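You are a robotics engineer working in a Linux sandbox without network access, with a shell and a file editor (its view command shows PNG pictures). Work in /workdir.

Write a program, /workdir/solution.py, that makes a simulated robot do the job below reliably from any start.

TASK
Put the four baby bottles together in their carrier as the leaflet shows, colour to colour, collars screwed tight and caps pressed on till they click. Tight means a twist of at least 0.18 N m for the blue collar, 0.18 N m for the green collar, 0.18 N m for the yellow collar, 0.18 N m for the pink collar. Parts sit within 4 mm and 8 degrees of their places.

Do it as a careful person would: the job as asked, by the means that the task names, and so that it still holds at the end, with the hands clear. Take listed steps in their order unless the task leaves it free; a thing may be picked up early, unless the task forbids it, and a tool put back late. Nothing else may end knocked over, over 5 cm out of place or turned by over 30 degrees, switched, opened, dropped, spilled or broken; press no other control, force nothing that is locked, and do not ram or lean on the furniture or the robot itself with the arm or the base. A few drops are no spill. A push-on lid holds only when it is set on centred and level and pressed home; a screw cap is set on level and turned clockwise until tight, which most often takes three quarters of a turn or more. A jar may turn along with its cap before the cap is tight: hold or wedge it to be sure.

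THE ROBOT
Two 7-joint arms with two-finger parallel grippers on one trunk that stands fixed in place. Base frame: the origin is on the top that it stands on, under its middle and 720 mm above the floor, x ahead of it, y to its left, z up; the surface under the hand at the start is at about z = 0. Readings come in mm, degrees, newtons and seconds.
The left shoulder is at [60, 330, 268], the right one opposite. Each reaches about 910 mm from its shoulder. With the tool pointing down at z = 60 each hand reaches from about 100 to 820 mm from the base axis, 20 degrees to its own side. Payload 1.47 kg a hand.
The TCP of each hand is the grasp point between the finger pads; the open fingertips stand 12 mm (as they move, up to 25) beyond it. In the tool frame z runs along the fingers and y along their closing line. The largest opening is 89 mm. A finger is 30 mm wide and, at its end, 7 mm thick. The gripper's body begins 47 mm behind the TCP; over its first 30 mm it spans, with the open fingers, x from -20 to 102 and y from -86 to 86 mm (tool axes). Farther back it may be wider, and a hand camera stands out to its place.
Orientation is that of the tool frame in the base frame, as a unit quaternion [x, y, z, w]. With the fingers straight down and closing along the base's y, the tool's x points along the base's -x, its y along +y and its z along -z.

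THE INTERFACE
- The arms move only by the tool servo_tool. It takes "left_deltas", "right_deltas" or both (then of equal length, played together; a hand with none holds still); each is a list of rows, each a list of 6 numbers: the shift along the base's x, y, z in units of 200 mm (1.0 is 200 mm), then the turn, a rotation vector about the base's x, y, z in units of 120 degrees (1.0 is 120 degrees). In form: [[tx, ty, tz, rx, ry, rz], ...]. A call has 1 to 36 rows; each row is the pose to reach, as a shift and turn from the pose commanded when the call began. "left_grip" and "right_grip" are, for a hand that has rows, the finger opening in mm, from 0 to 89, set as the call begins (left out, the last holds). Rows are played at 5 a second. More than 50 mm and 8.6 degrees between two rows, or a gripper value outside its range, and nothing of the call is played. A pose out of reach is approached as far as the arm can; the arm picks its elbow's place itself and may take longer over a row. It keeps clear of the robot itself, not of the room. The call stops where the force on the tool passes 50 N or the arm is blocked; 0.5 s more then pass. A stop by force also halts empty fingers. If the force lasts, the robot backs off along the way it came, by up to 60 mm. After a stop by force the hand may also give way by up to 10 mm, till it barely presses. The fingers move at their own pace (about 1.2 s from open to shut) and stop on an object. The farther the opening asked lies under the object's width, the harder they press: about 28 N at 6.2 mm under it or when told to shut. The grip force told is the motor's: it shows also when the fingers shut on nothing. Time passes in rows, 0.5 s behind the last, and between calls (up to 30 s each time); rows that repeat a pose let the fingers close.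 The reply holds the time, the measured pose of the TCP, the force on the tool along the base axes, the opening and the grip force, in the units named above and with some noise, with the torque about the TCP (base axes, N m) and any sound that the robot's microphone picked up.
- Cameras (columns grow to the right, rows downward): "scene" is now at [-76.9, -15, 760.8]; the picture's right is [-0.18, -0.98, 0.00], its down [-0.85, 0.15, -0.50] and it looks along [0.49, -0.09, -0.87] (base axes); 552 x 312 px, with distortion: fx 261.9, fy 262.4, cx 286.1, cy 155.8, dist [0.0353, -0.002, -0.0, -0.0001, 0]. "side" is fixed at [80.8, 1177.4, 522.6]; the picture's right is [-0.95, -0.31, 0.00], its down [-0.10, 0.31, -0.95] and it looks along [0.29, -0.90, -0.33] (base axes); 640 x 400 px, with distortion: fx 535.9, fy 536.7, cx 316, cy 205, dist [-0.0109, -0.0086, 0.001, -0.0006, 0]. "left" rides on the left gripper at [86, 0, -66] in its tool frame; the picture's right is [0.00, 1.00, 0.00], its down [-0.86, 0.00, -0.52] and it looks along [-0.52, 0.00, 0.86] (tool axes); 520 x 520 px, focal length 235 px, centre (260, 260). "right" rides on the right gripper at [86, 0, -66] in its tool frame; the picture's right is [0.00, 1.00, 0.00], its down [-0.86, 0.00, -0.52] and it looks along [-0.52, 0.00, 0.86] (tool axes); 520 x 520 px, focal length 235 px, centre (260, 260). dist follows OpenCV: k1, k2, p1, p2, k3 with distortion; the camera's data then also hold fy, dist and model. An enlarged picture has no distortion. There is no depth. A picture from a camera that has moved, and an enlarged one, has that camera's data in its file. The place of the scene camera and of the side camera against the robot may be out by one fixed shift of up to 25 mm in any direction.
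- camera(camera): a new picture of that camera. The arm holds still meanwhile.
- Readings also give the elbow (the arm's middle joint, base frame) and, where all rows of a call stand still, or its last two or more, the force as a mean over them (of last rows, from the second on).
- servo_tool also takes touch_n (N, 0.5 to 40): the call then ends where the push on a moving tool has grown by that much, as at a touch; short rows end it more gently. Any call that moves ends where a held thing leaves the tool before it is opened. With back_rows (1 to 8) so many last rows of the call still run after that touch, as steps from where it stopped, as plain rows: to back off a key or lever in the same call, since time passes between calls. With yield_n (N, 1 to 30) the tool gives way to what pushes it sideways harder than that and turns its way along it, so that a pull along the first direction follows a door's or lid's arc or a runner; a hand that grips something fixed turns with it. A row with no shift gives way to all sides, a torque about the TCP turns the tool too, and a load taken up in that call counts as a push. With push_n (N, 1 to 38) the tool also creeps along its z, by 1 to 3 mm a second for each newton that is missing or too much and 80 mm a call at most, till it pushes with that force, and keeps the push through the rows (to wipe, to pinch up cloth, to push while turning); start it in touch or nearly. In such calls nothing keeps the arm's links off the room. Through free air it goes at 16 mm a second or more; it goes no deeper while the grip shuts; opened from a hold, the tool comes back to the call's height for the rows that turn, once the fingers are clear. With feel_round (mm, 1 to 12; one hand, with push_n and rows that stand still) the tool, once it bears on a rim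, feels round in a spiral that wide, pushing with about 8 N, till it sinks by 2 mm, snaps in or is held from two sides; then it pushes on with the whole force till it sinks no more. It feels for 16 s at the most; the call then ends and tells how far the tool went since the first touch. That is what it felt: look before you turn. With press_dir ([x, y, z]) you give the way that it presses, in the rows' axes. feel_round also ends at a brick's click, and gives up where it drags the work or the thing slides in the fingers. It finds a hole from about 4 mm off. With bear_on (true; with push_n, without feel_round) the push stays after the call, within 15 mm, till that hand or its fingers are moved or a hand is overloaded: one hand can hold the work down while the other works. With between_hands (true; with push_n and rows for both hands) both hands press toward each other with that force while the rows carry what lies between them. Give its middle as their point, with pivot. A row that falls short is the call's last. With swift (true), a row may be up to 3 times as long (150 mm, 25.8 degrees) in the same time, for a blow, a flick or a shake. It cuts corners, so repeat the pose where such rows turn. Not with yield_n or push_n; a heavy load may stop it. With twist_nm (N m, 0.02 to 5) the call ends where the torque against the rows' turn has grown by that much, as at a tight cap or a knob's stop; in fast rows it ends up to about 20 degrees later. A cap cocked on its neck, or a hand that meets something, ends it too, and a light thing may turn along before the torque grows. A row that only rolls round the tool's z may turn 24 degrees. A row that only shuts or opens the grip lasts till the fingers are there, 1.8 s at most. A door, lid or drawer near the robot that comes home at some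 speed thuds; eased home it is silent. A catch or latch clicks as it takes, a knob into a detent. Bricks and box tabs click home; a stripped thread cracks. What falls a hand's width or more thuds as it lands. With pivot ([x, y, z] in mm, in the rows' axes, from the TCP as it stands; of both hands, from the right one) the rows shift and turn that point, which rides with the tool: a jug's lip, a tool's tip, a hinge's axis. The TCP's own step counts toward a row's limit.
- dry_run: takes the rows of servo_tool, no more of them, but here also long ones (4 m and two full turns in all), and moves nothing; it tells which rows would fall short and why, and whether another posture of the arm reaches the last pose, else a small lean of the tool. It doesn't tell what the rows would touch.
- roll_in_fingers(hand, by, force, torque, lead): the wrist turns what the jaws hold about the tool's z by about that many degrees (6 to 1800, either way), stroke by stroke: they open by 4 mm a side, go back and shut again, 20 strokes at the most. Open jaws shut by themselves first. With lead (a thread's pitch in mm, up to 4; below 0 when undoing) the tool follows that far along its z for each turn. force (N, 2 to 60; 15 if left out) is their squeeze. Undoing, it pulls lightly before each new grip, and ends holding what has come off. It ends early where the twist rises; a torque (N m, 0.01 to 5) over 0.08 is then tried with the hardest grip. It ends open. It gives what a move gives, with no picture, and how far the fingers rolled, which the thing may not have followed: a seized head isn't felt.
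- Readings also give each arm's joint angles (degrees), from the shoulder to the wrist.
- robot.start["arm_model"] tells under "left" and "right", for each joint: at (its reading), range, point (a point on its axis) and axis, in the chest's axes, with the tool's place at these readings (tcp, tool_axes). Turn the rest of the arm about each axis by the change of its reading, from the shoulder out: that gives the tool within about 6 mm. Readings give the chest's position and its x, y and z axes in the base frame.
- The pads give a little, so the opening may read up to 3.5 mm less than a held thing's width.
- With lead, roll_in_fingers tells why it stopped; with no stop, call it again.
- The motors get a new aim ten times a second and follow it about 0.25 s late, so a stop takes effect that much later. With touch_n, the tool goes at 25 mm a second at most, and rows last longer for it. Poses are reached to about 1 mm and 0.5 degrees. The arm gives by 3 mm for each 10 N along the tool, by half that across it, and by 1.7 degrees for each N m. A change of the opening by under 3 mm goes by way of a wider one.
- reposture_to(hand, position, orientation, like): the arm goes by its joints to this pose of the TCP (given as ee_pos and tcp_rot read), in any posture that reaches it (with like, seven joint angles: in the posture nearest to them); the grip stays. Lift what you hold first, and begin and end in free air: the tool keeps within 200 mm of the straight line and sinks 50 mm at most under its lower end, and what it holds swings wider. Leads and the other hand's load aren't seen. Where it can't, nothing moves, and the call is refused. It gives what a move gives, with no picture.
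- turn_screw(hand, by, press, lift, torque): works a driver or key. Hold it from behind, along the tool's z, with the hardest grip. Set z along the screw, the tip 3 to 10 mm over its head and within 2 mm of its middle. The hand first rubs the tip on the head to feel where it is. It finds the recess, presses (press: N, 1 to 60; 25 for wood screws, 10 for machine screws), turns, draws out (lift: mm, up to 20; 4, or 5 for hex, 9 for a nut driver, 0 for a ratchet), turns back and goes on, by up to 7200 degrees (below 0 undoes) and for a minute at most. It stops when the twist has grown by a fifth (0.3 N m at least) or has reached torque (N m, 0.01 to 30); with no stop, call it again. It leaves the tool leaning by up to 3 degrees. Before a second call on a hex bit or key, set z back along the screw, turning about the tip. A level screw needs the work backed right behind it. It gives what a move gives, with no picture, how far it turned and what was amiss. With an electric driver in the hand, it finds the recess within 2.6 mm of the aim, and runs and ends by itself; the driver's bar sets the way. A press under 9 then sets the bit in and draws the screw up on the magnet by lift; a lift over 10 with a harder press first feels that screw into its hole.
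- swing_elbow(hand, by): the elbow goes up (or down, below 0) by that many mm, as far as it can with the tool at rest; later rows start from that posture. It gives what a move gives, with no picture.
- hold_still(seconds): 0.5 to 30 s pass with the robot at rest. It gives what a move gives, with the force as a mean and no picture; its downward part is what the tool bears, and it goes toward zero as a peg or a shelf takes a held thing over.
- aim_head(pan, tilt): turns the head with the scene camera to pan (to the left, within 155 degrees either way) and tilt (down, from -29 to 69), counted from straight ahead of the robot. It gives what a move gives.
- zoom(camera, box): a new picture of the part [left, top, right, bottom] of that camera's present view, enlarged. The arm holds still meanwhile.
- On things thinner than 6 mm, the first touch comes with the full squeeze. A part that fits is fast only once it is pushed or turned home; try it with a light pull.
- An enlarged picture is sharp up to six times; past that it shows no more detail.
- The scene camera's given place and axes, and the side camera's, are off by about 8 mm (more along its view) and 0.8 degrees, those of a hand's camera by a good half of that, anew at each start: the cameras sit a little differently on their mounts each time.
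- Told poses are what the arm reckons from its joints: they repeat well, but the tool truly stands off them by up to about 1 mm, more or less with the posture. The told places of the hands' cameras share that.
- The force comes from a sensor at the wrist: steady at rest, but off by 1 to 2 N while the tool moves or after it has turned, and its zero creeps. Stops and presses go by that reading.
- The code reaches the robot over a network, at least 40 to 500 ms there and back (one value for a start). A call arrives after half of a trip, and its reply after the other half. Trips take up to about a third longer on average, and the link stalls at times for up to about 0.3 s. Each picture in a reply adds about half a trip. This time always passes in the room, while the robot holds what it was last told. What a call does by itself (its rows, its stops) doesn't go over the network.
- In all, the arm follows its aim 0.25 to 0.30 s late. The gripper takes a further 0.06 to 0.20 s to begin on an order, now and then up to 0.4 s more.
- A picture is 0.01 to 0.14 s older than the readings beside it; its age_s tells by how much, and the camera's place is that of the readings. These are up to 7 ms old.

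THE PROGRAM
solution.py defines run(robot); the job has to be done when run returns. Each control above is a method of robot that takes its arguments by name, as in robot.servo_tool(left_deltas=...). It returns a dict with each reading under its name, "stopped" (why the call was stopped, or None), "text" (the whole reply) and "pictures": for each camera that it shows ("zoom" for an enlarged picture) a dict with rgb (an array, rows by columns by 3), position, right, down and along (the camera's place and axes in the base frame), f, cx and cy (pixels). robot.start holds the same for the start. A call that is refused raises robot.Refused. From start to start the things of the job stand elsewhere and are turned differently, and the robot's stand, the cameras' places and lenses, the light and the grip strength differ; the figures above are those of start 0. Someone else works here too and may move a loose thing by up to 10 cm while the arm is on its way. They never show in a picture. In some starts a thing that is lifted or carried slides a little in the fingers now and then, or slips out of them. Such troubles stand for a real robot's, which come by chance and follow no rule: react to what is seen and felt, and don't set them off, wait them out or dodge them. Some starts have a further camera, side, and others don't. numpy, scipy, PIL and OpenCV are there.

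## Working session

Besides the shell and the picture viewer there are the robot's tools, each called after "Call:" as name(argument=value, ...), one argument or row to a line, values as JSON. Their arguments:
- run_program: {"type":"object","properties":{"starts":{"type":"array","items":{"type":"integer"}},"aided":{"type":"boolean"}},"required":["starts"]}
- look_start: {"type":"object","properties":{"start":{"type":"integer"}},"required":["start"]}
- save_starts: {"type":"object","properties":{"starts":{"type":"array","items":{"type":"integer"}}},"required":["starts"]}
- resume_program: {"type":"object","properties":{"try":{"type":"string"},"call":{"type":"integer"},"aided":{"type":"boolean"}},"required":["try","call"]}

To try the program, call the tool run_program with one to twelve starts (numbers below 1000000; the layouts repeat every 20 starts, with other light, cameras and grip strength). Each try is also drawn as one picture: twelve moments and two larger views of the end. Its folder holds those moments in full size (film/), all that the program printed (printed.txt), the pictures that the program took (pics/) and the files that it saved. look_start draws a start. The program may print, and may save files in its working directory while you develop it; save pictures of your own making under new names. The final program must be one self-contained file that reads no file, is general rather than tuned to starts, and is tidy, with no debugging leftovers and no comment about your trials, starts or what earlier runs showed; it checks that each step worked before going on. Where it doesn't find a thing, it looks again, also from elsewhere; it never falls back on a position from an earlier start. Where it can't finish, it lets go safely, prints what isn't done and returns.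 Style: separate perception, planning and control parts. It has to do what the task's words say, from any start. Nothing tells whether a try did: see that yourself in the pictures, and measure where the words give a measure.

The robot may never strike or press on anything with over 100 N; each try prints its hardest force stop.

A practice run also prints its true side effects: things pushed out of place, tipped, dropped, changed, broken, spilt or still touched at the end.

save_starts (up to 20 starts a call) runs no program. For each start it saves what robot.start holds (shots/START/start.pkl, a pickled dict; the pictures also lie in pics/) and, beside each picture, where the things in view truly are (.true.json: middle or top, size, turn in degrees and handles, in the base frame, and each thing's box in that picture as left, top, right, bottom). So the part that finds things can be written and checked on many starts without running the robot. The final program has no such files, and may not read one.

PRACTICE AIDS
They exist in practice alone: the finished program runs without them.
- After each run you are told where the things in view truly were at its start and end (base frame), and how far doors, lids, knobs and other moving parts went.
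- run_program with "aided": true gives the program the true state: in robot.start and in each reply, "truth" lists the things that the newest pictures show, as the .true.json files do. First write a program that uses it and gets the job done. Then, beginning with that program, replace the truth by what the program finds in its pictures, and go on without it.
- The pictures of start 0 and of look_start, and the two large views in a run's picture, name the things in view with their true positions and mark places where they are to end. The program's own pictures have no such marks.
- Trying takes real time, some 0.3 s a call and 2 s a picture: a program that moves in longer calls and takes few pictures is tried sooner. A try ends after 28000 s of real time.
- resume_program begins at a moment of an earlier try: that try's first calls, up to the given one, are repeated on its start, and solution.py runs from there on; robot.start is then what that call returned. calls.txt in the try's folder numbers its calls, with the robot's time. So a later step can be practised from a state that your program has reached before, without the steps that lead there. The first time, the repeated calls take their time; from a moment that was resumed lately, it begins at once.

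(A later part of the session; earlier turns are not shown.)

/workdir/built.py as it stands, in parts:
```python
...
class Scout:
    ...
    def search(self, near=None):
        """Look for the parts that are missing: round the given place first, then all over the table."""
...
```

```bash
cd /workdir && ./lg 016_start14 50 146 200; sed -n 1,12p runs/016_start14/log.txt | cut -c1-250 >/dev/null; ls runs/016_start14 runs/016_start14/film
```

```text
#51 [74] l 11 {left_grip: 88.0} [279.8 520. 330. ] [-95. 0. -0.] F [0.0, 0.6, 2.6] Mz 0.0 w 88.8
#53 [74] _find -> 12 views, gone [] [np.float64(0.8), np.float64(0.74), np.float64(0.5), np.float64(0.8), np.float64(0.67), np.float64(0.75), np.float64(0.81), np.float64(0.76), np.float64(0.56), np.f
#53 [74] search [] None
#53 [74] search -> [] teat [440.1 69.4 27.9] t2.7 ERR [ 1.1 1.4 -2.1] tilt 0
#53 [74] survey -> carrier [ 377.8 -184.8 -0. ] 89.1 leaflet [ 547.4 -150.2 0. ] missing [] [(left, array([-2.3, 5.4, -4.7]), array([-0.3, 0.1, -0.4])), (right, array([ 3.5, 8. , -5.9]), array([-0.3, 
 teat [442.9 235.4 28.3] t12.6 ERR [ 0.9 0.4 -1.7] tilt 0
#53 [74] LAYOUT 14
#53 [74] fit (bottle, pink)
#53 [74] next_transfer -> right pink bottle [ 463.1 -727.3 61.8] t1.8 ERR [ 93.1 -960.3 -1.2] tilt 0 lean 0 cost 0.0 open 48 goal [ 375.9 -304.8 62.9] t0
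#55 [92] l 5 {} [180.4 559.4 350.6] [-118. -0. 0.] F [0.0, 0.8, 3.3] Mz 0.01 w 88.8
#57 [96] r 12 {right_grip: 48.0} [ 460.8 -724.4 191.4] [133. 0. 2.] F [-1.0, 0.2, -4.1] Mz -0.18 w 48.0
#59 [96] close snug 0.19 score 0.20/154 pink bottle [ 469.7 -735.7 63.2] t4.3 ERR [ 99.7 -968.7 0.2] tilt 0 moved [ 6.6 -8.4 1.4]
#59 [96] close snug 0.26 score 0.06/0 pink bottle [ 479.2 -742.2 37.1] t161.1 ERR [ 109.2 -975.2 -25.9] tilt 0 moved [ 8.8 -8.8 7.3]
#59 [96] close snug 0.20 score 0.10/26 pink bottle [ 468.6 -735.5 68.7] t8.1 ERR [ 98.6 -968.5 5.7] tilt 0 moved [ 1.3 -5.4 8.2]
#59 [96] close snug 0.22 score 0.35/127 pink bottle [ 482.4 -740.7 44.3] t59.8 ERR [ 112.4 -973.7 -18.7] tilt 0 moved [ 2.1 0.9 -4.9]
#59 [96] close snug 0.21 score 0.30/113 pink bottle [ 477.8 -745.6 39.4] t76.8 ERR [ 107.8 -978.6 -23.6] tilt 0 moved [-0.8 3.6 -4.5]
#59 [96] _find -> 2 views, gone [] 0.44 pink bottle [ 493.2 -827.5 63.1] t0.9 ERR [ 123.2 -1060.5 0.1] tilt 0
#59 [96] close snug 0.00 score 0.00/0 pink bottle [ 493.2 -827.5 63.1] t0.9 ERR [ 123.2 -1060.5 0.1] tilt 0 moved [0. 0. 0.]
#59 [96] close snug 0.00 score 0.00/0 pink bottle [ 493.7 -827.5 29.6] t179.1 ERR [ 123.7 -1060.5 -33.4] tilt 0 moved [0. 0. 0.]
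#59 [96] close snug 0.25 score 0.26/16 pink bottle [ 492.8 -812.7 55.7] t45.0 ERR [ 122.8 -1045.7 -7.3] tilt 0 moved [-1.4 0.6 -1.7]
#59 [96] close snug 0.49 score 0.32/10 pink bottle [ 495.6 -810.2 37.5] t116.8 ERR [ 125.6 -1043.2 -25.5] tilt 0 moved [ 2.1 2.1 -1.9]
#59 [96] close snug 0.32 score 0.27/23 pink bottle [ 489.9 -812.6 34.9] t84.1 ERR [ 119.9 -1045.6 -28.1] tilt 0 moved [ -3.5 -3. -12.3]
#59 [96] next_transfer -> right pink bottle [ 493.2 -827.5 63.1] t0.0 ERR [ 123.2 -1060.5 0.1] tilt 0 lean 0 cost 0.0 open 48 goal [ 375.9 -304.8 62.9] t0
#59 [96] straighten right drift 102
#61 [115] r 5 {} [ 430.5 -694. 310.4] [134. 0. 0.] F [-1.0, 0.5, -4.2] Mz -0.18 w 48.0
#62 [118] r 0 {} reposture_to [ 430.8 -693.9 310.3] [133. 0. 0.] F [-1.0, 0.5, -4.2] Mz -0.17 w 48.0
#62 [118] straighten -> True
#64 [121] r 7 {right_grip: 48.0} [ 492.8 -827.1 193.5] [135. 0. 0.] F [-0.8, 0.3, -4.1] Mz -0.18 w 48.0
#66 [121] close snug 0.21 score 0.17/158 pink bottle [ 503.8 -827.9 65.1] t1.8 ERR [ 133.8 -1060.9 2.1] tilt 0 moved [10.6 -0.5 1.9]
#66 [121] close snug 0.24 score 0.05/0 pink bottle [ 502.7 -826.4 32.2] t173.0 ERR [ 132.7 -1059.4 -30.8] tilt 0 moved [-1.5 0.6 0.6]
#66 [121] close snug 0.28 score 0.35/86 pink bottle [ 531.2 -830.3 65.7] t43.7 ERR [ 161.2 -1063.3 2.7] tilt 0 moved [ 8.9 -4.1 11.8]
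#66 [121] close snug 0.22 score 0.27/141 pink bottle [ 505.2 -809.4 50.8] t50.8 ERR [ 135.2 -1042.4 -12.2] tilt 0 moved [ 0.1 -0.1 0.7]
#66 [121] close snug 0.24 score 0.29/102 pink bottle [ 523.9 -834.9 54.9] t66.4 ERR [ 153.9 -1067.9 -8.1] tilt 0 moved [ 1.7 -2.5 6.6]
#66 [121] _find -> 2 views, gone [] 0.35 pink bottle [ 516. -786.8 56.6] t177.1 ERR [ 146. -1019.8 -6.4] tilt 0
#66 [121] close snug 0.26 score 0.38/87 pink bottle [ 515.3 -784. 55.5] t169.3 ERR [ 145.3 -1017. -7.5] tilt 0 moved [-0.7 2.7 -1.1]
#66 [121] close snug 0.29 score 0.05/0 pink bottle [ 514.5 -787.7 96.7] t21.8 ERR [ 144.5 -1020.7 33.7] tilt 0 moved [-3.9 1.8 8.3]
#66 [121] close snug 0.25 score 0.37/66 pink bottle [ 506.8 -780.2 83.8] t61.9 ERR [ 136.8 -1013.2 20.8] tilt 0 moved [-0.3 -2.2 2.8]
#66 [121] close snug 0.27 score 0.30/74 pink bottle [ 530.9 -797.6 67.2] t91.0 ERR [ 160.9 -1030.6 4.2] tilt 0 moved [-0.7 1.7 -4.5]
#66 [121] close snug 0.26 score 0.37/74 pink bottle [ 527.6 -804.7 73.1] t87.5 ERR [ 157.6 -1037.7 10.1] tilt 0 moved [ 0. -0.1 0.4]
#66 [121] search [(bottle, pink)] [ 493.2 -827.5 63.1]
#68 [141] r 3 {right_grip: 88.0} [ 507.4 -843.3 250.3] [131. -0. -0.] F [-1.0, 0.4, -4.2] Mz -0.18 w 88.0
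#69 [141] _find -> 1 views, gone [] 0.32 pink bottle [ 491.6 -700.9 62.9] t3.8 ERR [ 121.6 -933.9 -0.1] tilt 0
#71 [146] r 13 {right_grip: 88.0} [ 449.7 -838.4 249.4] [41. 0. -0.] F [-0.4, 0.1, -1.6] Mz -0.07 w 88.0
#72 [146] _find -> 2 views, gone []
#74 [154] r 24 {right_grip: 88.0} [ 510. -786.6 249.7] [-139. 0. 0.] F [-0.9, 0.5, -4.4] Mz -0.18 w 88.0
#75 [154] _find -> 3 views, gone []
#77 [164] r 32 {right_grip: 88.0} [ 442.6 -799.9 249.8] [-19. -0. -0.] F [-0.2, -0.3, 0.3] Mz 0.03 w 88.0
#78 [164] _find -> 4 views, gone []
#80 [175] r 36 {right_grip: 88.0} [ 338.2 -351.6 319.5] [-101. 0. 6.] F [-0.6, 0.7, -3.7] Mz -0.16 w 88.0
#81 [179] r 15 {} [ 272.5 -276.5 347.5] [10. -0. 8.] F [0.2, -0.2, 0.2] Mz 0.02 w 88.0
#82 [179] _find -> 5 views, gone [] 0.38 pink bottle [351.9 256. 33.2] t87.7 ERR [-18.1 23. -29.8] tilt 0
#82 [179] search -> [] pink bottle [351.9 256. 33.2] t87.7 ERR [-18.1 23. -29.8] tilt 0
#82 [179] next_transfer -> left pink bottle [351.9 256. 33.2] t87.7 ERR [-18.1 23. -29.8] tilt 0 lean 55 cost 0.7 open 65 goal [504. 444. 55.] t0
#84 [201] r 33 {} [ 179.8 -560.2 350.2] [118. -0. 0.] F [-0.7, 0.3, -3.9] Mz -0.17 w 88.0
#86 [208] l 26 {left_grip: 65.0} [324.4 259.5 214.1] [ 51. 14. -28.] F [0.0, 1.0, 2.9] Mz -0.02 w 64.8
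#87 [210] l 7 {} [316.2 213.2 96.1] [ 28. 16. -32.] F [0.1, 0.7, 2.1] Mz -0.04 w 64.8
#89 [210] close snug 0.18 score 0.24/177 pink bottle [344.2 256.3 37.1] t96.2 ERR [-25.8 23.3 -25.9] tilt 0 moved [-7.7 0.3 3.8]
#89 [210] close snug 0.23 score 0.06/0 pink bottle [362.8 274.9 45.8] t99.3 ERR [ -7.2 41.9 -17.2] tilt 0 moved [-6.2 -3.7 5.1]
#89 [210] close snug 0.22 score 0.11/76 pink bottle [359.2 283.7 58.5] t41.3 ERR [-10.8 50.7 -4.5] tilt 0 moved [ 0. -0.7 -0.6]
#89 [210] close snug 0.25 score 0.12/87 pink bottle [327.5 282.6 44.7] t90.7 ERR [-42.5 49.6 -18.3] tilt 0 moved [-15.9 -7.1 12.2]
#89 [210] close snug 0.19 score 0.35/147 pink bottle [353.2 261.5 29.1] t137.7 ERR [-16.8 28.5 -33.9] tilt 0 moved [1.4 2.2 1.1]
#89 [210] _find -> 2 views, gone [] 0.96 pink bottle [371.5 230.6 63.7] t0.0 ERR [ 1.5 -2.4 0.7] tilt 0
#89 [210] close snug 0.46 score 0.93/57 pink bottle [368.3 228.1 62.7] t7.6 ERR [-1.7 -4.9 -0.3] tilt 0 moved [-3.2 -2.5 -0.9]
#89 [210] close snug 0.35 score 0.76/105 pink bottle [372. 230.9 32. ] t173.5 ERR [ 2. -2.1 -31. ] tilt 0 moved [0.2 0.1 2.5]
#89 [210] close snug 0.35 score 0.75/109 pink bottle [371.4 230.6 32.5] t173.7 ERR [ 1.4 -2.4 -30.5] tilt 0 moved [-3.5 -2.5 2.9]
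#89 [210] close snug 0.43 score 0.89/54 pink bottle [374.2 232.8 62.3] t3.7 ERR [ 4.2 -0.2 -0.7] tilt 0 moved [-6.5 -5.1 6.2]
#89 [210] close snug 0.46 score 0.93/57 pink bottle [368.5 228.2 62.7] t7.4 ERR [-1.5 -4.8 -0.3] tilt 0 moved [-2.1 -1.5 2.6]
#89 [210] next_transfer -> left pink bottle [368.3 228.1 62.7] t7.6 ERR [-1.7 -4.9 -0.3] tilt 0 lean 10 cost 0.1 open 48 goal [ 375.9 -304.8 62.9] t0
#91 [226] l 20 {left_grip: 48.0} [345.7 225. 191.9] [143. -8. 12.] F [-0.1, 0.5, 3.5] Mz -0.01 w 48.0
#93 [226] close snug 0.44 score 0.66/153 pink bottle [370.9 235.4 66. ] t0.2 ERR [0.9 2.4 3. ] tilt 0 moved [2.5 7.3 3.2]
#93 [226] close snug 0.33 score 0.39/173 pink bottle [370.8 235.6 34.3] t179.8 ERR [ 0.8 2.6 -28.7] tilt 0 moved [-0.1 0.1 1.9]
#93 [226] close snug 0.22 score 0.26/110 pink bottle [391.1 252.4 71.9] t38.2 ERR [21.1 19.4 8.9] tilt 0 moved [ 1. -2.2 8.7]
#93 [226] close snug 0.33 score 0.39/173 pink bottle [370.8 235.6 34.4] t179.7 ERR [ 0.8 2.6 -28.6] tilt 0 moved [-0. 0.3 -1.1]
#93 [226] close snug 0.44 score 0.66/153 pink bottle [370.9 235.4 66. ] t0.2 ERR [0.9 2.4 3. ] tilt 0 moved [-0. 0.1 -0.5]
#93 [226] next_transfer -> left pink bottle [370.9 235.4 66. ] t0.0 ERR [0.9 2.4 3. ] tilt 0 lean 10 cost 0.0 open 48 goal [ 375.9 -304.8 62.9] t0
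#95 [235] l 5 {left_grip: 48.0} [360. 237.8 197.7] [165. 0. 10.] F [0.1, 0.8, 3.9] Mz -0.02 w 48.0
#97 [235] close snug 0.42 score 0.66/154 pink bottle [370.5 235.9 65.5] t0.1 ERR [0.5 2.9 2.5] tilt 0 moved [-0.4 0.5 -0.4]
#97 [235] close snug 0.34 score 0.07/0 pink bottle [370.4 235.9 34. ] t179.9 ERR [ 0.4 2.9 -29. ] tilt 0 moved [-0. -0. 1.9]
#97 [235] close snug 0.21 score 0.19/97 pink bottle [364.5 269.2 64.9] t73.0 ERR [-5.5 36.2 1.9] tilt 0 moved [-2.7 3. 16.7]
#97 [235] close snug 0.42 score 0.66/154 pink bottle [370.5 235.9 65.5] t0.1 ERR [0.5 2.9 2.5] tilt 0 moved [ -8.2 1.5 -14.1]
#97 [235] close snug 0.34 score 0.08/0 pink bottle [370.4 235.9 33.8] t179.9 ERR [ 0.4 2.9 -29.2] tilt 0 moved [-0.2 0.1 -2.1]
#98 [242] l 2 {} [360.9 238.5 186.7] [165. -0. 10.] F [0.1, 0.8, 3.8] Mz -0.02 w 48.0
#99 [245] l 8 {touch_n: 5} [370.6 235.6 132.6] [165. 0. 10.] F [0.0, 0.0, 0.2] Mz 0.01 w 48.0
#100 [247] l 1 {left_grip: 0.0} [370.7 235.6 132.8] [165. 0. 10.] F [-0.1, 0.0, 0.1] Mz 0.01 w 34.8
#101 [249] l 3 {} [371.2 235.4 157.9] [165. 0. 10.] F [-0.1, 0.1, -1.0] Mz -0.01 w 34.8
#103 [256] l 27 {} [ 375.3 -304.5 171.1] [120. -0. 10.] F [-0.1, 0.1, -1.2] Mz 0.0 w 34.8
#104 [256] close snug 0.43 score 0.73/127 pink bottle [ 376.7 -303.1 100.4] t1.0 ERR [1.7 0.9 3.4] tilt 1 moved [ 1.1 1.4 -3.6]
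#104 [256] examine_held -> True origin [-21.8 -1.2 123.8] lean 9.2 roll -0.4
#104 [256] examine_seat -> 0.63 carrier [ 377.5 -184. -0. ] 89.4 [ 376.1 -304. 7.9]
#105 [258] l 2 {} [ 375.2 -306.6 171.2] [120. 0. 9.] F [0.1, -0.1, -1.4] Mz 0.0 w 34.8
#106 [261] l 10 {touch_n: 5} [ 376.3 -307.3 137.4] [120. -1. 9.] F [0.1, 0.1, 0.6] Mz 0.0 w 34.8 stopped in row 10: touch
#107 [262] l 3 {} [ 374.8 -306.5 175.1] [120. -1. 9.] F [0.0, 0.2, -0.4] Mz 0.0 w 34.8
#109 [264] l 2 {} [ 375.1 -306.4 176.1] [120. -0. 9.] F [0.0, 0.3, -0.6] Mz 0.01 w 34.8
#110 [264] close snug 0.43 score 0.72/127 pink bottle [ 376. -304.1 105.5] t0.2 ERR [2. 0.9 3.5] tilt 0 moved [-0.1 0.2 0.1]
#110 [264] examine_held -> True origin [-22.2 -1.1 123.6] lean 9.5 roll -0.5
#110 [264] examine_seat -> 0.68 carrier [ 377.6 -183.9 -0. ] 89.4 [ 376.4 -303.9 7.9]
#111 [267] l 2 {} [ 375.7 -306.4 170. ] [120. -0. 9.] F [-0.3, 0.2, -0.4] Mz 0.0 w 34.8
#112 [269] l 9 {touch_n: 5} [ 376.3 -306.6 137.3] [120. -1. 9.] F [0.0, -0.1, 0.3] Mz 0.01 w 34.8 stopped in row 9: touch
#113 [271] l 3 {} [ 374.8 -306.4 175. ] [120. -1. 9.] F [0.1, -0.2, -0.6] Mz 0.0 w 34.8
#115 [273] l 2 {} [ 376. -305.9 175.5] [120. -0. 10.] F [0.2, 0.1, -0.6] Mz 0.0 w 34.8
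#116 [273] close snug 0.44 score 0.72/127 pink bottle [ 377. -303.8 104.9] t0.4 ERR [2. 0.2 2.9] tilt 0 moved [ 0. -0.1 -0. ]
#116 [273] examine_held -> True origin [-22.1 -1.1 123.7] lean 9.3 roll -0.5
#116 [273] examine_seat -> 0.66 carrier [ 377.6 -184. -0. ] 89.4 [ 376.3 -304. 7.9]
#117 [275] l 2 {} [ 373.5 -303.9 171.2] [120. -1. 9.] F [0.2, -0.1, -0.6] Mz 0.0 w 34.8
#118 [278] l 10 {touch_n: 5} [ 374.5 -304.8 137.4] [120. -0. 10.] F [0.5, -1.0, -0.1] Mz 0.01 w 34.8 stopped in row 10: touch
#119 [280] l 3 {} [ 372.6 -303.1 175.3] [120. -1. 9.] F [-0.1, -0.1, -0.5] Mz 0.01 w 34.8
#121 [282] l 2 {} [ 375.5 -306.7 176.3] [120. -1. 9.] F [0.2, 0.2, -0.6] Mz -0.01 w 34.8
#122 [282] close snug 0.43 score 0.74/125 pink bottle [ 377.5 -305.5 105.8] t1.8 ERR [1.5 0.5 3.8] tilt 2 moved [ 0.8 -1.4 0.1]
#122 [282] examine_held -> True origin [-18.8 -1.1 124.1] lean 7.6 roll -0.5
#122 [282] examine_seat -> 0.65 carrier [ 377.4 -184. -0. ] 89.4 [ 376.2 -304. 7.9]
runs/016_start14:
calls.txt
film
film.png
fits.pkl
log.txt
pics
printed.txt
solution.py
state_146.pkl
state_164.pkl
state_180.pkl
state_209.pkl
state_264.pkl
state_317.pkl
state_370.pkl
state_423.pkl
state_476.pkl
state_529.pkl
state_53.pkl
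state_547.pkl

runs/016_start14/film:
00_0s.png
01_38s.png
02_65s.png
03_139s.png
04_208s.png
05_261s.png
06_367s.png
07_460s.png
08_632s.png
09_867s.png
10_962s.png
11_1085s.png
```

View /workdir/runs/016_start14/film.png

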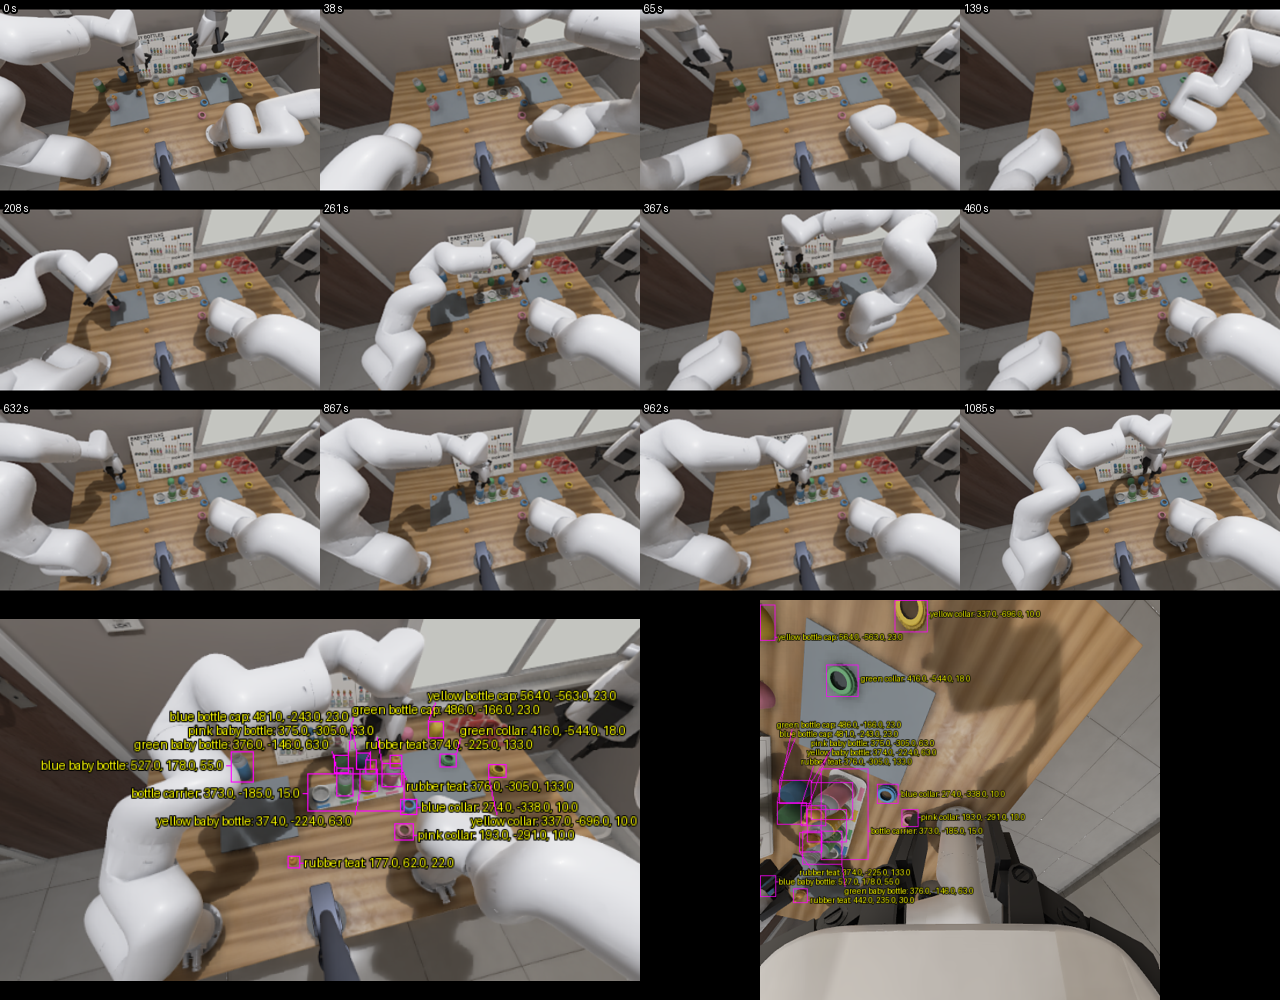

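```bash
cd /workdir && cat > exp/cal_err.py <<'E'
import re,sys,glob,numpy as np
np.set_printoptions(precision=1,suppress=True,linewidth=200)
for run in sorted(sum([glob.glob(f'runs/{a}_start*') for a in sys.argv[1:]],[])):
    E={'l':[],'r':[]};hand='r';car=''
    for l in open(run+'/log.txt'):
        m=re.match(r'#\d+ \[\d+\]\s+([lr]) \d',l)
        if m: hand=m[1]
        if 'survey ->' in l: car=re.search(r'carrier (\[.*?\])',l)[1]
        m=re.search(r'close snug (\S+) score (\S+)/(\d+) .* t(\S+) ERR \[(.*?)\] tilt (\d+)',l)
        if m and float(m[1])>0.36 and float(m[2])>0.4 and float(m[4])<6 and int(m[6])<6:
            e=np.array(m[5].split(),float)
            if np.abs(e).max()<8:E[hand].append(e)
    print(run[5:],car,*[f"| {h} n{len(E[h])} med {np.median(E[h],0)} rms {np.sqrt(np.mean(np.square(E[h]),0))}" for h in 'lr' if E[h]])
E
python exp/cal_err.py 015 016; cat exp/h.py | head -40; cat tools.py | head -40
```

```text
015_start0 [373.  -70.1  -0. ] | l n25 med [0.5 0.1 0.4] rms [0.8 0.6 0.7] | r n27 med [-0.7  0.  -0.7] rms [0.8 0.5 1. ]
015_start1 [373.5 130.    0. ] | l n19 med [0.5 0.5 0.1] rms [0.7 0.6 0.6] | r n19 med [ 0.  -0.2  0.9] rms [0.4 0.5 1.1]
015_start10 [367.7 -69.9   0. ] | l n17 med [0.  0.1 0. ] rms [0.5 0.7 0.8] | r n3 med [0.6 0.3 0.3] rms [0.7 0.8 0.4]
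015_start3 [373.6  30.9   0. ] | l n21 med [ 0.1  0.5 -0.3] rms [0.6 0.8 0.9] | r n23 med [ 1.5  0.8 -0.6] rms [1.6 0.9 1. ]
015_start5 [376.5 -59.3   0. ] | l n13 med [-0.9  0.2 -0.8] rms [1.2 0.7 1.4] | r n23 med [0.1 0.4 0. ] rms [0.8 0.5 0.7]
015_start9 [355.8  15.8   0. ] | l n25 med [ 0.   0.  -0.2] rms [0.4 0.4 0.6] | r n18 med [ 0.1 -0.3  0. ] rms [0.4 0.4 0.6]
016_start10 [367.8 -69.9   0. ] | l n32 med [ 0.5 -0.2  0.2] rms [0.8 0.8 0.8] | r n4 med [-0.1  0.   0.6] rms [0.6 0.1 0.7]
016_start11 [372.8 -19.9   0. ] | l n49 med [ 0.3 -0.8 -0.8] rms [0.6 0.9 0.9] | r n44 med [-0.3  0.7 -0.7] rms [0.8 0.7 0.9]
016_start14 [ 377.8 -184.8   -0. ] | l n87 med [1.7 0.9 3.2] rms [1.7 1.2 3.2] | r n16 med [ 0.2 -0.4  0.6] rms [0.9 0.5 1.2]
016_start16 [360.3 -23.5   0.1] | l n50 med [ 0.1  0.5 -1.2] rms [0.6 0.7 1.2] | r n46 med [0.  0.1 0.3] rms [0.6 0.3 0.6]
016_start17 [322.6  30.1   0. ] | l n29 med [ 0.1 -0.5 -0.4] rms [0.8 0.7 0.9] | r n49 med [ 0.8  0.5 -0.2] rms [0.8 0.6 0.5]
016_start2 [328.6 -22.5  -0. ] | l n43 med [0.9 0.1 0.6] rms [0.9 0.9 0.8] | r n24 med [ 0.2  0.3 -0.2] rms [0.3 0.5 0.6]
016_start4 [259.5  40.9   0. ] | l n57 med [ 0.2 -0.1 -0.3] rms [0.6 0.5 0.9] | r n37 med [ 0.  -0.1 -0.5] rms [0.3 0.4 0.7]
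016_start6 [ 376.2 -118.3    0. ] | l n31 med [0.  0.3 0.1] rms [0.4 0.8 0.8] | r n65 med [ 0.6 -0.4  0.1] rms [0.9 0.7 0.8]
016_start8 [241.8 -27.7   0. ] | l n36 med [ 0.4 -0.1 -0.6] rms [0.7 0.7 0.8] | r n53 med [ 0.   0.  -1.3] rms [0.3 0.5 1.3]
import sys, pickle, numpy as np, cv2, time
sys.path.insert(0,'/workdir')
import built as B, tools
from scipy.spatial.transform import Rotation as Rot
np.set_printoptions(precision=2,suppress=True,linewidth=200)
def tool(s):
    h=s['cam']; st=s['st']; return np.array(st[h+'_ee_pos']),Rot.from_quat(st[h+'_tcp_rot']).as_matrix()
def mkview(s,lens):
    v=B.View(s,lens,tool(s)[0],s['st'][s['cam']+'_gripper_width']); v.rgb=s['rgb']; return v
def load(path):
    S=pickle.load(open(path,'rb')); lens={}
    for h in B.HANDS:
        mine=[s for s in S if s['cam']==h]
        if not mine: continue
        lens[h]=B.Lens(mine[0],tool(mine[0])); lens[h].wood=B.wood_tone([s for s in mine if s['f']<240][:5] or mine)
    S=[s for s in S if s['cam'] in lens]
    return S,[mkview(s,lens[s['cam']]) for s in S],lens
def draw(v,bodies,others=(),scale=1,spacing=2.0,mask=True):
    im=cv2.resize(v.rgb,None,fx=scale,fy=scale,interpolation=cv2.INTER_CUBIC).copy()
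    if mask:
        c,_=cv2.findContours(cv2.resize(1-v.open,None,fx=scale,fy=scale,interpolation=cv2.INTER_NEAREST),cv2.RETR_LIST,cv2.CHAIN_APPROX_NONE); cv2.drawContours(im,c,-1,(90,0,160),1)
    for b in bodies:
        e=b.edges(v.eye,spacing); e=e[~B.blocked(e.points,v.eye,[o for o in others if o is not b])]
        for p,k in zip((v.project(e.points)+.5)*scale-.5,e.paint):
            if abs(p).max()<5000: cv2.circle(im,(int(p[0]*16),int(p[1]*16)),14,(255,0,0) if k>=0 else (0,255,255),-1,cv2.LINE_AA,4)
    return im
import glob,os
RUNS=sorted(glob.glob('runs/01[12]_start*/shots.pkl'),key=lambda p:int(p.split('start')[1].split('/')[0]))
def num(p): return int(p.split('start')[1].split('/')[0])
def calibrated(path,fresh=False):
    S,V,lens=load(path); f=path.replace('shots.pkl','cal.pkl')
    if os.path.exists(f) and not fresh:
        err,o,fr,col=pickle.load(open(f,'rb')); c=B.Carrier(o,fr,col)
        for h in lens: lens[h].error=err[h]
        for v in V: v.remount()
    else:
        W=[v for s,v in zip(S,V) if 'thing' not in s]
        c=B.find_carrier([v for v in W if v.focal<240]); c=B.calibrate(W,c,[])
        for v in V: v.remount()
        pickle.dump(({h:lens[h].error for h in lens},c.origin,c.frame,c.colours),open(f,'wb'))
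import numpy as np, cv2, json, pickle, glob
from PIL import Image
def montage(files, cols, out, scale=1.0, labels=None):
    ims=[np.array(Image.open(f).convert('RGB')) if isinstance(f,str) else f for f in files]
    ims=[cv2.resize(i,None,fx=scale,fy=scale,interpolation=cv2.INTER_CUBIC if scale>1 else cv2.INTER_AREA) if scale!=1 else i.copy() for i in ims]
    h=max(i.shape[0] for i in ims); w=max(i.shape[1] for i in ims)
    rows=(len(ims)+cols-1)//cols
    M=np.zeros((rows*h,cols*w,3),np.uint8)
    for k,i in enumerate(ims):
        i=np.ascontiguousarray(i)
        if labels is not None: cv2.putText(i,str(labels[k]),(3,14),cv2.FONT_HERSHEY_SIMPLEX,0.5,(255,255,0),1)
        r,c=divmod(k,cols); M[r*h:r*h+i.shape[0],c*w:c*w+i.shape[1]]=i
    Image.fromarray(M).save(out)
def proj(p,X):
    X=np.asarray(X,float)-np.asarray(p['position']); x=X@np.asarray(p['right']); y=X@np.asarray(p['down']); z=X@np.asarray(p['along'])
    z=np.where(z<1,np.nan,z); x=x/z; y=y/z
    if p.get('dist') is not None:
        k=p['dist']; r2=x*x+y*y; g=1+k[0]*r2+k[1]*r2*r2; x=x*g; y=y*g
    return np.stack([p['cx']+p['f']*x-.5,p['cy']+p.get('fy',p['f'])*y-.5],-1)
def ray(p,u,v):
    x=(u+.5-p['cx'])/p['f']; y=(v+.5-p['cy'])/p.get('fy',p['f'])
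    if p.get('dist') is not None:
        k=p['dist']; x0,y0=x,y
        for _ in range(8): r2=x*x+y*y; g=1+k[0]*r2+k[1]*r2*r2; x=x0/g; y=y0/g
    d=np.asarray(p['right'])*x+np.asarray(p['down'])*y+np.asarray(p['along']); return np.asarray(p['position']),d/np.linalg.norm(d)
def ortho(p,z=0,xs=(800,-200),ys=(850,-900),res=3,grid=100):
    x,y=np.meshgrid(np.arange(xs[0],xs[1],-res),np.arange(ys[0],ys[1],-res),indexing='ij')
    uv=np.nan_to_num(proj(p,np.stack([x,y,x*0+z],-1)),nan=-9).astype(np.float32)
    im=cv2.remap(p['rgb'],uv[...,0],uv[...,1],cv2.INTER_LINEAR)
    if grid:
        m=((x%grid)<res)|((y%grid)<res); im[m]=(im[m]*0.6+np.array([0,255,255])*.4).astype(np.uint8)
        m=(abs(x)<res)|(abs(y)<res); im[m]=(255,0,0)
    return im
```

```bash
cd /workdir && ./sm 016_start10 0 2000 150 | sed -n 1,70p | cut -c1-150 | grep -v "bottle\|collar\|cap" | head -50; echo; ./sm 016_start8 0 2000 230 | grep "limit"
```

```text
#49 [51] search -> [] teat [527.5 183.3 19.1] t83.5 ERR [0.5 1.3 1.1] tilt 85
#49 [51] survey -> carrier [367.8 -69.9 0. ] 91.0 leaflet [545.3 -25.2 0. ] missing [] [('left', array([ 2.5, -1.3, 2.6]), array([-0.2, -0.4, 0.5])), 
#117 [196] left teat [216.5 66.8 22. ] t0.9 ERR [ 0.5 -0.2 0. ] tilt 0 lean 0 cost 0.0 open 40 goal [ 369.9 -190.4 132.8] t0
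#133 [220] left teat [527.5 183.3 19.1] t83.5 ERR [0.5 1.3 1.1] tilt 85 lean 110 cost 0.6 open 49 goal [528. 444. 17.5] t90
#148 [252] left teat [180.1 202.8 22. ] t1.0 ERR [ 0.1 -0.2 0. ] tilt 0 lean -20 cost 0.8 open 40 goal [ 368.5 -110.4 132.9] t0
#165 [284] left teat [639.9 258.8 22. ] t0.8 ERR [-1.1 -0.2 0. ] tilt 0 lean 0 cost 0.4 open 40 goal [367.3 -30.1 132.9] t0
#181 [313] left teat [528.3 443.6 17.5] t90.1 ERR [5.3 1.6 5.5] tilt 112 lean 62 cost 4.4 open 49 goal [576. 372. 23.9] t0
#185 [324] left teat [522. 441.4 12. ] t112.4 ERR [-1. -0.6 0. ] tilt 112 lean 90 cost 0.6 open 49 goal [504. 516. 17.5] t90
#197 [362] MISHAP the teat is not in the fingers, which stand at 2 mm
#205 [375] search -> [] teat [541.7 451.8 21.9] t175.5 ERR [19.7 2.8 9.9] tilt 112
#205 [375] left teat [541.7 451.8 21.9] t175.5 ERR [19.7 2.8 9.9] tilt 112 lean 135 cost 0.8 open 49 goal [432. 564. 17.5] t90
#212 [389] left teat [534. 458.4 12.7] t114.7 ERR [12. 9.4 0.7] tilt 112 lean 90 cost 0.3 open 49 goal [480. 540. 17.5] t90
#216 [406] left teat [522. 449.3 12.1] t112.6 ERR [0. 0.3 0.1] tilt 112 lean 90 cost 0.6 open 49 goal [504. 516. 17.5] t90
#232 [449] left teat [504.3 515.8 17.5] t89.8 ERR [ -0.7 -0.2 -28.5] tilt 90 lean 62 cost 4.4 open 49 goal [576. 468. 23.9] t0
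#237 [467] left teat [500.4 509. 12. ] t112.4 ERR [-0.6 0. 0. ] tilt 112 lean 90 cost 0.6 open 49 goal [456. 564. 17.5] t90
#256 [508] left teat [456. 563.5 17.5] t90.0 ERR [ -1. -0.5 -29.5] tilt 90 lean 62 cost 4.4 open 49 goal [504. 492. 23.9] t0
#263 [517] left teat [453.2 556.9 12. ] t112.1 ERR [-0.8 -0.1 -0. ] tilt 112 lean 90 cost 0.6 open 49 goal [504. 492. 17.5] t90
#276 [546] MISHAP the teat is not in the fingers, which stand at 24 mm
#281 [555] search -> [] teat [546.9 469.2 21.9] t0.3 ERR [ 7.9 -3.8 9.9] tilt 112
#281 [555] left teat [546.9 469.2 21.9] t0.3 ERR [ 7.9 -3.8 9.9] tilt 112 lean 0 cost 0.0 open 40 goal [366. 49.6 132.9] t0
#288 [561] left teat [539.3 473.9 12.1] t112.2 ERR [0.3 0.9 0.1] tilt 112 lean 90 cost 0.5 open 49 goal [480. 540. 17.5] t90
#303 [594] left teat [479.8 539.9 17.5] t89.9 ERR [ -2.2 -1.1 -30.5] tilt 90 lean 62 cost 4.4 open 49 goal [504. 468. 23.9] t0
#307 [601] left teat [476.9 531.5 11.9] t111.9 ERR [-1.1 -0.5 -0.1] tilt 112 lean 90 cost 0.6 open 49 goal [504. 468. 17.5] t90
#322 [630] left teat [504.4 468.2 17.5] t89.9 ERR [ -0.6 -0.8 -30.5] tilt 90 lean 62 cost 4.6 open 49 goal [480. 540. 23.9] t0
#327 [644] left teat [498.7 467.8 12.2] t113.0 ERR [-1.3 -0.2 0.2] tilt 112 lean 90 cost 0.6 open 49 goal [480. 540. 17.5] t90
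#343 [680] left teat [480.1 540.1 17.5] t89.9 ERR [ 0.1 0.1 -28.5] tilt 90 lean 62 cost 4.4 open 49 goal [504. 468. 23.9] t0
#350 [690] left teat [476.3 532. 12.1] t112.5 ERR [-0.7 -0. 0.1] tilt 112 lean 90 cost 0.6 open 49 goal [504. 468. 17.5] t90
#365 [718] left teat [504.4 467.6 17.5] t89.9 ERR [ -0.6 -1.4 -29.5] tilt 90 lean 62 cost 4.4 open 49 goal [480. 540. 23.9] t0
#374 [736] left teat [498.9 465.5 12.2] t112.9 ERR [-1.1 -0.5 0.2] tilt 112 lean 90 cost 0.6 open 49 goal [480. 540. 17.5] t90
#393 [777] left teat [479.9 539.6 17.6] t89.7 ERR [ -0.1 -0.4 -29.4] tilt 89 lean 62 cost 4.4 open 49 goal [504. 468. 23.9] t0
#401 [796] left teat [476.4 531.6 12.2] t112.9 ERR [-0.6 -0.4 0.2] tilt 112 lean 90 cost 1.6 open 49 goal [504. 468. 17.5] t90
#419 [834] search -> [] teat [504.2 468.7 17.5] t90.1 ERR [ -1.8 0.7 -29.5] tilt 88
#419 [834] left teat [504.2 468.7 17.5] t90.1 ERR [ -1.8 0.7 -29.5] tilt 88 lean 62 cost 4.4 open 49 goal [480. 540. 23.9] t0
#426 [847] left teat [498.8 467.6 12.1] t112.2 ERR [-1.2 -0.4 0.1] tilt 112 lean 90 cost 0.6 open 49 goal [480. 540. 17.5] t90
#445 [895] left teat [479.8 539.4 17.5] t89.8 ERR [ -1.2 -1.6 -29.5] tilt 89 lean 62 cost 4.4 open 49 goal [504. 468. 23.9] t0
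#453 [914] left teat [476. 535.7 12.1] t112.6 ERR [-1. -0.3 0.1] tilt 112 lean 90 cost 0.6 open 49 goal [504. 468. 17.5] t90
#472 [956] left teat [503.8 469.1 17.5] t90.0 ERR [ -2.2 0.1 -29.5] tilt 90 lean 62 cost 4.4 open 49 goal [480. 540. 23.9] t0
#479 [965] left teat [498.6 467.8 12.1] t112.6 ERR [-1.4 -0.2 0.1] tilt 112 lean 90 cost 0.6 open 49 goal [480. 540. 17.5] t90
#499 [1018] left teat [480.7 540. 17.5] t90.1 ERR [ 0.7 0. -29.5] tilt 90 lean 62 cost 4.4 open 49 goal [504. 468. 23.9] t0
#503 [1025] left teat [477.1 533.9 12.1] t112.6 ERR [-0.9 -0.1 0.1] tilt 112 lean 90 cost 0.6 open 49 goal [504. 468. 17.5] t90
#518 [1053] left teat [504.6 468.1 17.5] t89.9 ERR [ -0.4 0.1 -29.5] tilt 90 lean 62 cost 4.4 open 49 goal [480. 540. 23.9] t0
#522 [1058] left teat [497.4 469.2 12.2] t112.9 ERR [-1.6 -0.8 0.2] tilt 112 lean 90 cost 0.6 open 49 goal [480. 540. 17.5] t90
#539 [1104] left teat [480.1 539.9 17.5] t90.1 ERR [ -1.9 -0.1 -28.5] tilt 90 lean 62 cost 4.4 open 49 goal [504. 468. 23.9] t0
#543 [1110] left teat [475.1 538.1 12.1] t112.8 ERR [-0.9 0.1 0.1] tilt 112 lean 90 cost 0.6 open 49 goal [504. 468. 17.5] t90
#562 [1157] search -> [] teat [504.1 468. 17.5] t90.0 ERR [ -1.9 1. -29.5] tilt 90
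#562 [1157] left teat [504.1 468. 17.5] t90.0 ERR [ -1.9 1. -29.5] tilt 90 lean 62 cost 4.4 open 49 goal [480. 540. 23.9] t0
#567 [1170] left teat [500.3 465.3 12.2] t112.6 ERR [-0.7 -0.7 0.2] tilt 112 lean 90 cost 0.6 open 49 goal [480. 540. 17.5] t90
#583 [1206] left teat [479.7 539.1 17.4] t90.3 ERR [ -1.3 -1.9 -29.6] tilt 90 lean 62 cost 4.4 open 49 goal [504. 468. 23.9] t0
#588 [1222] left teat [475.3 537.4 11.9] t111.8 ERR [-0.7 -0.6 -0.1] tilt 111 lean 90 cost 0.6 open 49 goal [504. 468. 17.5] t90
#598 [1244] MISHAP the teat is not in the fingers, which stand at 0 mm

#238 [432] r 4 {'push_n': 33} [250.4 95.3 142.9] [21. -0. -1.] F [-0.6, -1.1, 1.7] Mz -0.02 w 42.5 stopped in row 3: the force on the tool passed its limit at 50 N (the readings are from after the stop)
#289 [528] r 14 {'push_n': 33, 'twist_nm': 0.28} [244. 11.7 142. ] [-133. -0. 3.] F [-2.4, 0.1, 2.9] Mz -0.16 w 42.8 stopped in row 14: the force on the tool passed its limit at 50 N (the readings are from after the stop)
```

```bash
cd /workdir && ./sm 016_start6 0 2000 150 | tail -12; echo; ./sm 016_start16 0 2000 150 | tail -32; cat exp/e6.py
```

```text
#480 [868] None
#480 [868] MISHAP there is no way to take the green cap
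#482 [876] search -> [] green cap [ 434.7 -162.7 24.9] t103.0 ERR [-3.3 1.3 -2.1] tilt 129
#482 [876] None
#482 [876] MISHAP there is no way to take the green cap
#484 [884] search -> [] green cap [ 434.7 -162.7 24.9] t103.0 ERR [-3.3 1.3 -2.1] tilt 129
#484 [884] None
#484 [884] MISHAP there is no way to take the green cap
#486 [892] search -> [] green cap [ 434.7 -162.7 24.9] t103.0 ERR [-3.3 1.3 -2.1] tilt 129
#486 [892] None
#486 [892] MISHAP there is no way to take the green cap
#488 [900] search -> [] green cap [ 434.7 -162.7 24.9] t103.0 ERR [-3.3 1.3 -2.1] tilt 129

#302 [619] left green collar [ 480. -155.9 24.6] t90.1 ERR [ -1. -0.9 -57.4] tilt 90 lean 62 cost 4.6 open 63 goal [600. 348. 20.1] t0
#320 [666] left green collar [600.3 348. 9.8] t0.7 ERR [ 0.3 1. -68.2] tilt 0 lean 0 cost 0.0 open 63 goal [356.7 15.1 121.5] t0
#369 [769] right yellow collar [ 581.8 -292.7 10.7] t2.7 ERR [-0.2 0.3 0.7] tilt 0 lean 0 cost 0.1 open 63 goal [366.5 -64.5 121.6] t0
#425 [875] right pink collar [ 168.3 -162.6 9.9] t1.0 ERR [-0.7 0.4 -0.1] tilt 0 lean -10 cost 1.5 open 63 goal [ 372.8 -144.5 121.7] t0
#469 [964] right blue cap [485.7 -66.8 24.5] t3.7 ERR [-0.3 0.2 1.5] tilt 0 lean 0 cost 0.0 open 63 goal [349.1 95.1 142.4] t0
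#486 [994] right green cap [ 404.1 -262.7 29.7] t1.2 ERR [ 0.1 0.3 -1.3] tilt 0 lean 0 cost 0.0 open 63 goal [357.1 15.4 142.5] t0
#503 [1026] left yellow cap [188.4 -70.6 23.2] t179.4 ERR [-0.6 -0.6 0.2] tilt 180 lean 135 cost 0.8 open 63 goal [144. -12. 24.8] t90
#520 [1074] left yellow cap [144.3 -11.3 24.7] t89.9 ERR [ 0.3 1.7 -55.3] tilt 91 lean 55 cost 0.9 open 63 goal [528. 324. 31.7] t0
#520 [1074] right yellow cap [144.3 -11.3 24.7] t89.9 ERR [ 0.3 1.7 -55.3] tilt 91 lean 55 cost 3.6 open 63 goal [ 528. -324. 31.7] t0
#526 [1107] left yellow cap [ 111.3 -104.2 23.6] t0.0 ERR [-2.7 10.8 0.6] tilt 180 lean 0 cost 0.1 open 63 goal [365.6 -64.3 142.6] t0
#537 [1150] left yellow cap [ 115.1 -115.4 23.3] t179.0 ERR [ 1.1 -0.4 0.3] tilt 180 lean 135 cost 0.9 open 63 goal [144. -12. 24.8] t90
#540 [1168] left yellow cap [ 115.1 -115.4 23.3] t179.0 ERR [ 1.1 -0.4 0.3] tilt 180 lean 135 cost 0.9 open 63 goal [144. -12. 24.8] t90
#544 [1183] left yellow cap [ 111.2 -118. 26.4] t164.5 ERR [-2.8 -3. 3.4] tilt 180 lean 135 cost 0.5 open 63 goal [144. -12. 24.8] t90
#548 [1198] left yellow cap [ 113.8 -115.4 23.3] t178.9 ERR [-0.2 -0.4 0.3] tilt 180 lean 135 cost 1.0 open 63 goal [144. -12. 24.8] t90
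#557 [1226] search -> [] yellow cap [ 115.1 -116.9 23.5] t178.0 ERR [ 1.1 -1.9 0.5] tilt 180
#557 [1226] left yellow cap [ 115.1 -116.9 23.5] t178.0 ERR [ 1.1 -1.9 0.5] tilt 180 lean 135 cost 0.9 open 63 goal [144. -12. 24.8] t90
#568 [1265] search -> [] yellow cap [ 114.5 -116.6 23.4] t178.5 ERR [ 0.5 -1.6 0.4] tilt 180
#568 [1265] left yellow cap [ 114.5 -116.6 23.4] t178.5 ERR [ 0.5 -1.6 0.4] tilt 180 lean 135 cost 0.9 open 63 goal [144. -12. 24.8] t90
#579 [1304] search -> [] yellow cap [ 113.4 -115. 23.1] t179.6 ERR [-0.6 -0. 0.1] tilt 180
#579 [1304] left yellow cap [ 113.4 -115. 23.1] t179.6 ERR [-0.6 -0. 0.1] tilt 180 lean 135 cost 0.9 open 63 goal [144. -12. 24.8] t90
#585 [1326] left yellow cap [ 109. -120. 26.4] t164.5 ERR [-5. -5. 3.4] tilt 180 lean 135 cost 0.5 open 63 goal [144. -12. 24.8] t90
#589 [1343] MISHAP the cap for the yellow bottle is not to be got hold of
#591 [1350] search -> [] yellow cap [ 114. -115.2 23.2] t179.1 ERR [-0. -0.2 0.2] tilt 180
#591 [1350] left yellow cap [ 114. -115.2 23.2] t179.1 ERR [-0. -0.2 0.2] tilt 180 lean 135 cost 1.0 open 63 goal [144. -12. 24.8] t90
#600 [1379] search -> [] yellow cap [ 113.5 -115.3 23.3] t179.1 ERR [-0.5 -0.3 0.3] tilt 180
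#600 [1379] left yellow cap [ 113.5 -115.3 23.3] t179.1 ERR [-0.5 -0.3 0.3] tilt 180 lean 135 cost 0.9 open 63 goal [144. -12. 24.8] t90
#606 [1402] left yellow cap [ 110.6 -118.2 26.3] t165.0 ERR [-3.4 -3.2 3.3] tilt 180 lean 135 cost 0.5 open 63 goal [144. -12. 24.8] t90
#610 [1418] left yellow cap [ 113.6 -115.3 23.3] t179.0 ERR [-0.4 -0.3 0.3] tilt 180 lean 135 cost 1.0 open 63 goal [144. -12. 24.8] t90
#619 [1451] search -> [] yellow cap [ 113.3 -115.6 23.2] t179.3 ERR [-0.7 -0.6 0.2] tilt 180
#619 [1451] left yellow cap [ 113.3 -115.6 23.2] t179.3 ERR [-0.7 -0.6 0.2] tilt 180 lean 135 cost 0.9 open 63 goal [144. -12. 24.8] t90
#625 [1473] left yellow cap [ 109.3 -119.7 26.4] t164.4 ERR [-4.7 -4.7 3.4] tilt 180 lean 135 cost 0.5 open 63 goal [144. -12. 24.8] t90
#629 [1489] left yellow cap [ 113.7 -115.1 23.3] t179.1 ERR [-0.3 -0.1 0.3] tilt 180 lean 135 cost 1.0 open 63 goal [144. -12. 24.8] t90
def _which(robot):
    for n in range(20):
        s = _pk.load(open(f"/workdir/shots/{n}/start.pkl", "rb"))
        if np.allclose(s["left_ee_pos"], robot.start["left_ee_pos"], atol=0.5) and np.allclose(s["right_ee_pos"], robot.start["right_ee_pos"], atol=0.5): return n
def _topple(fitter, name, tilts):
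    table, P = fitter.table, fitter.planner
    part = [p for p in table.loose if p.name == name][0]
    for tilt in tilts:
        for _ in range(4):
            leans = (55, 62, 45) if part.tilt < 30 else (135, 125, -135)
            goals = []
            for spot in P.free_spots(part, 4):
                toward = unit(np.r_[Trunk.COLUMNS[int(spot[1] < 0)], 0] - spot)
                g = replace(part, origin=spot, axis=np.cos(np.radians(tilt)) * UP + np.sin(np.radians(tilt)) * toward)
                goals.append(g.raised(3 - g.lowest))
            tr = P.transfer(part, side_grips(part, leans), goals)
            _L("TOPPLE", name, tilt, bool(tr))
            if not tr: return
            arm = fitter.mover.use(tr.hand)
            try:
                ok = fitter.pick(arm, tr)
                if ok: fitter.set_down(arm, tr.goal)
            except Mishap: fitter.recover(); return
            part = min((p for p in table.loose if p.name == name), key=lambda p: np.linalg.norm(p.middle - (tr.goal if ok else part).middle))
            if ok: break
    table.loose.remove(part)
_JOBS = {6: [("green cap", (90, 180)), ("pink collar", (90,))], 16: [("green collar", (90, 180)), ("teat", (60,)), ("yellow cap", (90,))]}
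_assemble = assemble
def assemble(table, fitter):
    global _MAXCLOCK
    n = _which(fitter.mover.arms["left"].robot)
    _L("LAYOUT", n)
    if n in _JOBS:
        _MAXCLOCK = 1500
        for name, tilts in _JOBS[n]: _topple(fitter, name, tilts)
        fitter.scout.search()
    _assemble(table, fitter)
_MAXCLOCK = 1300
```

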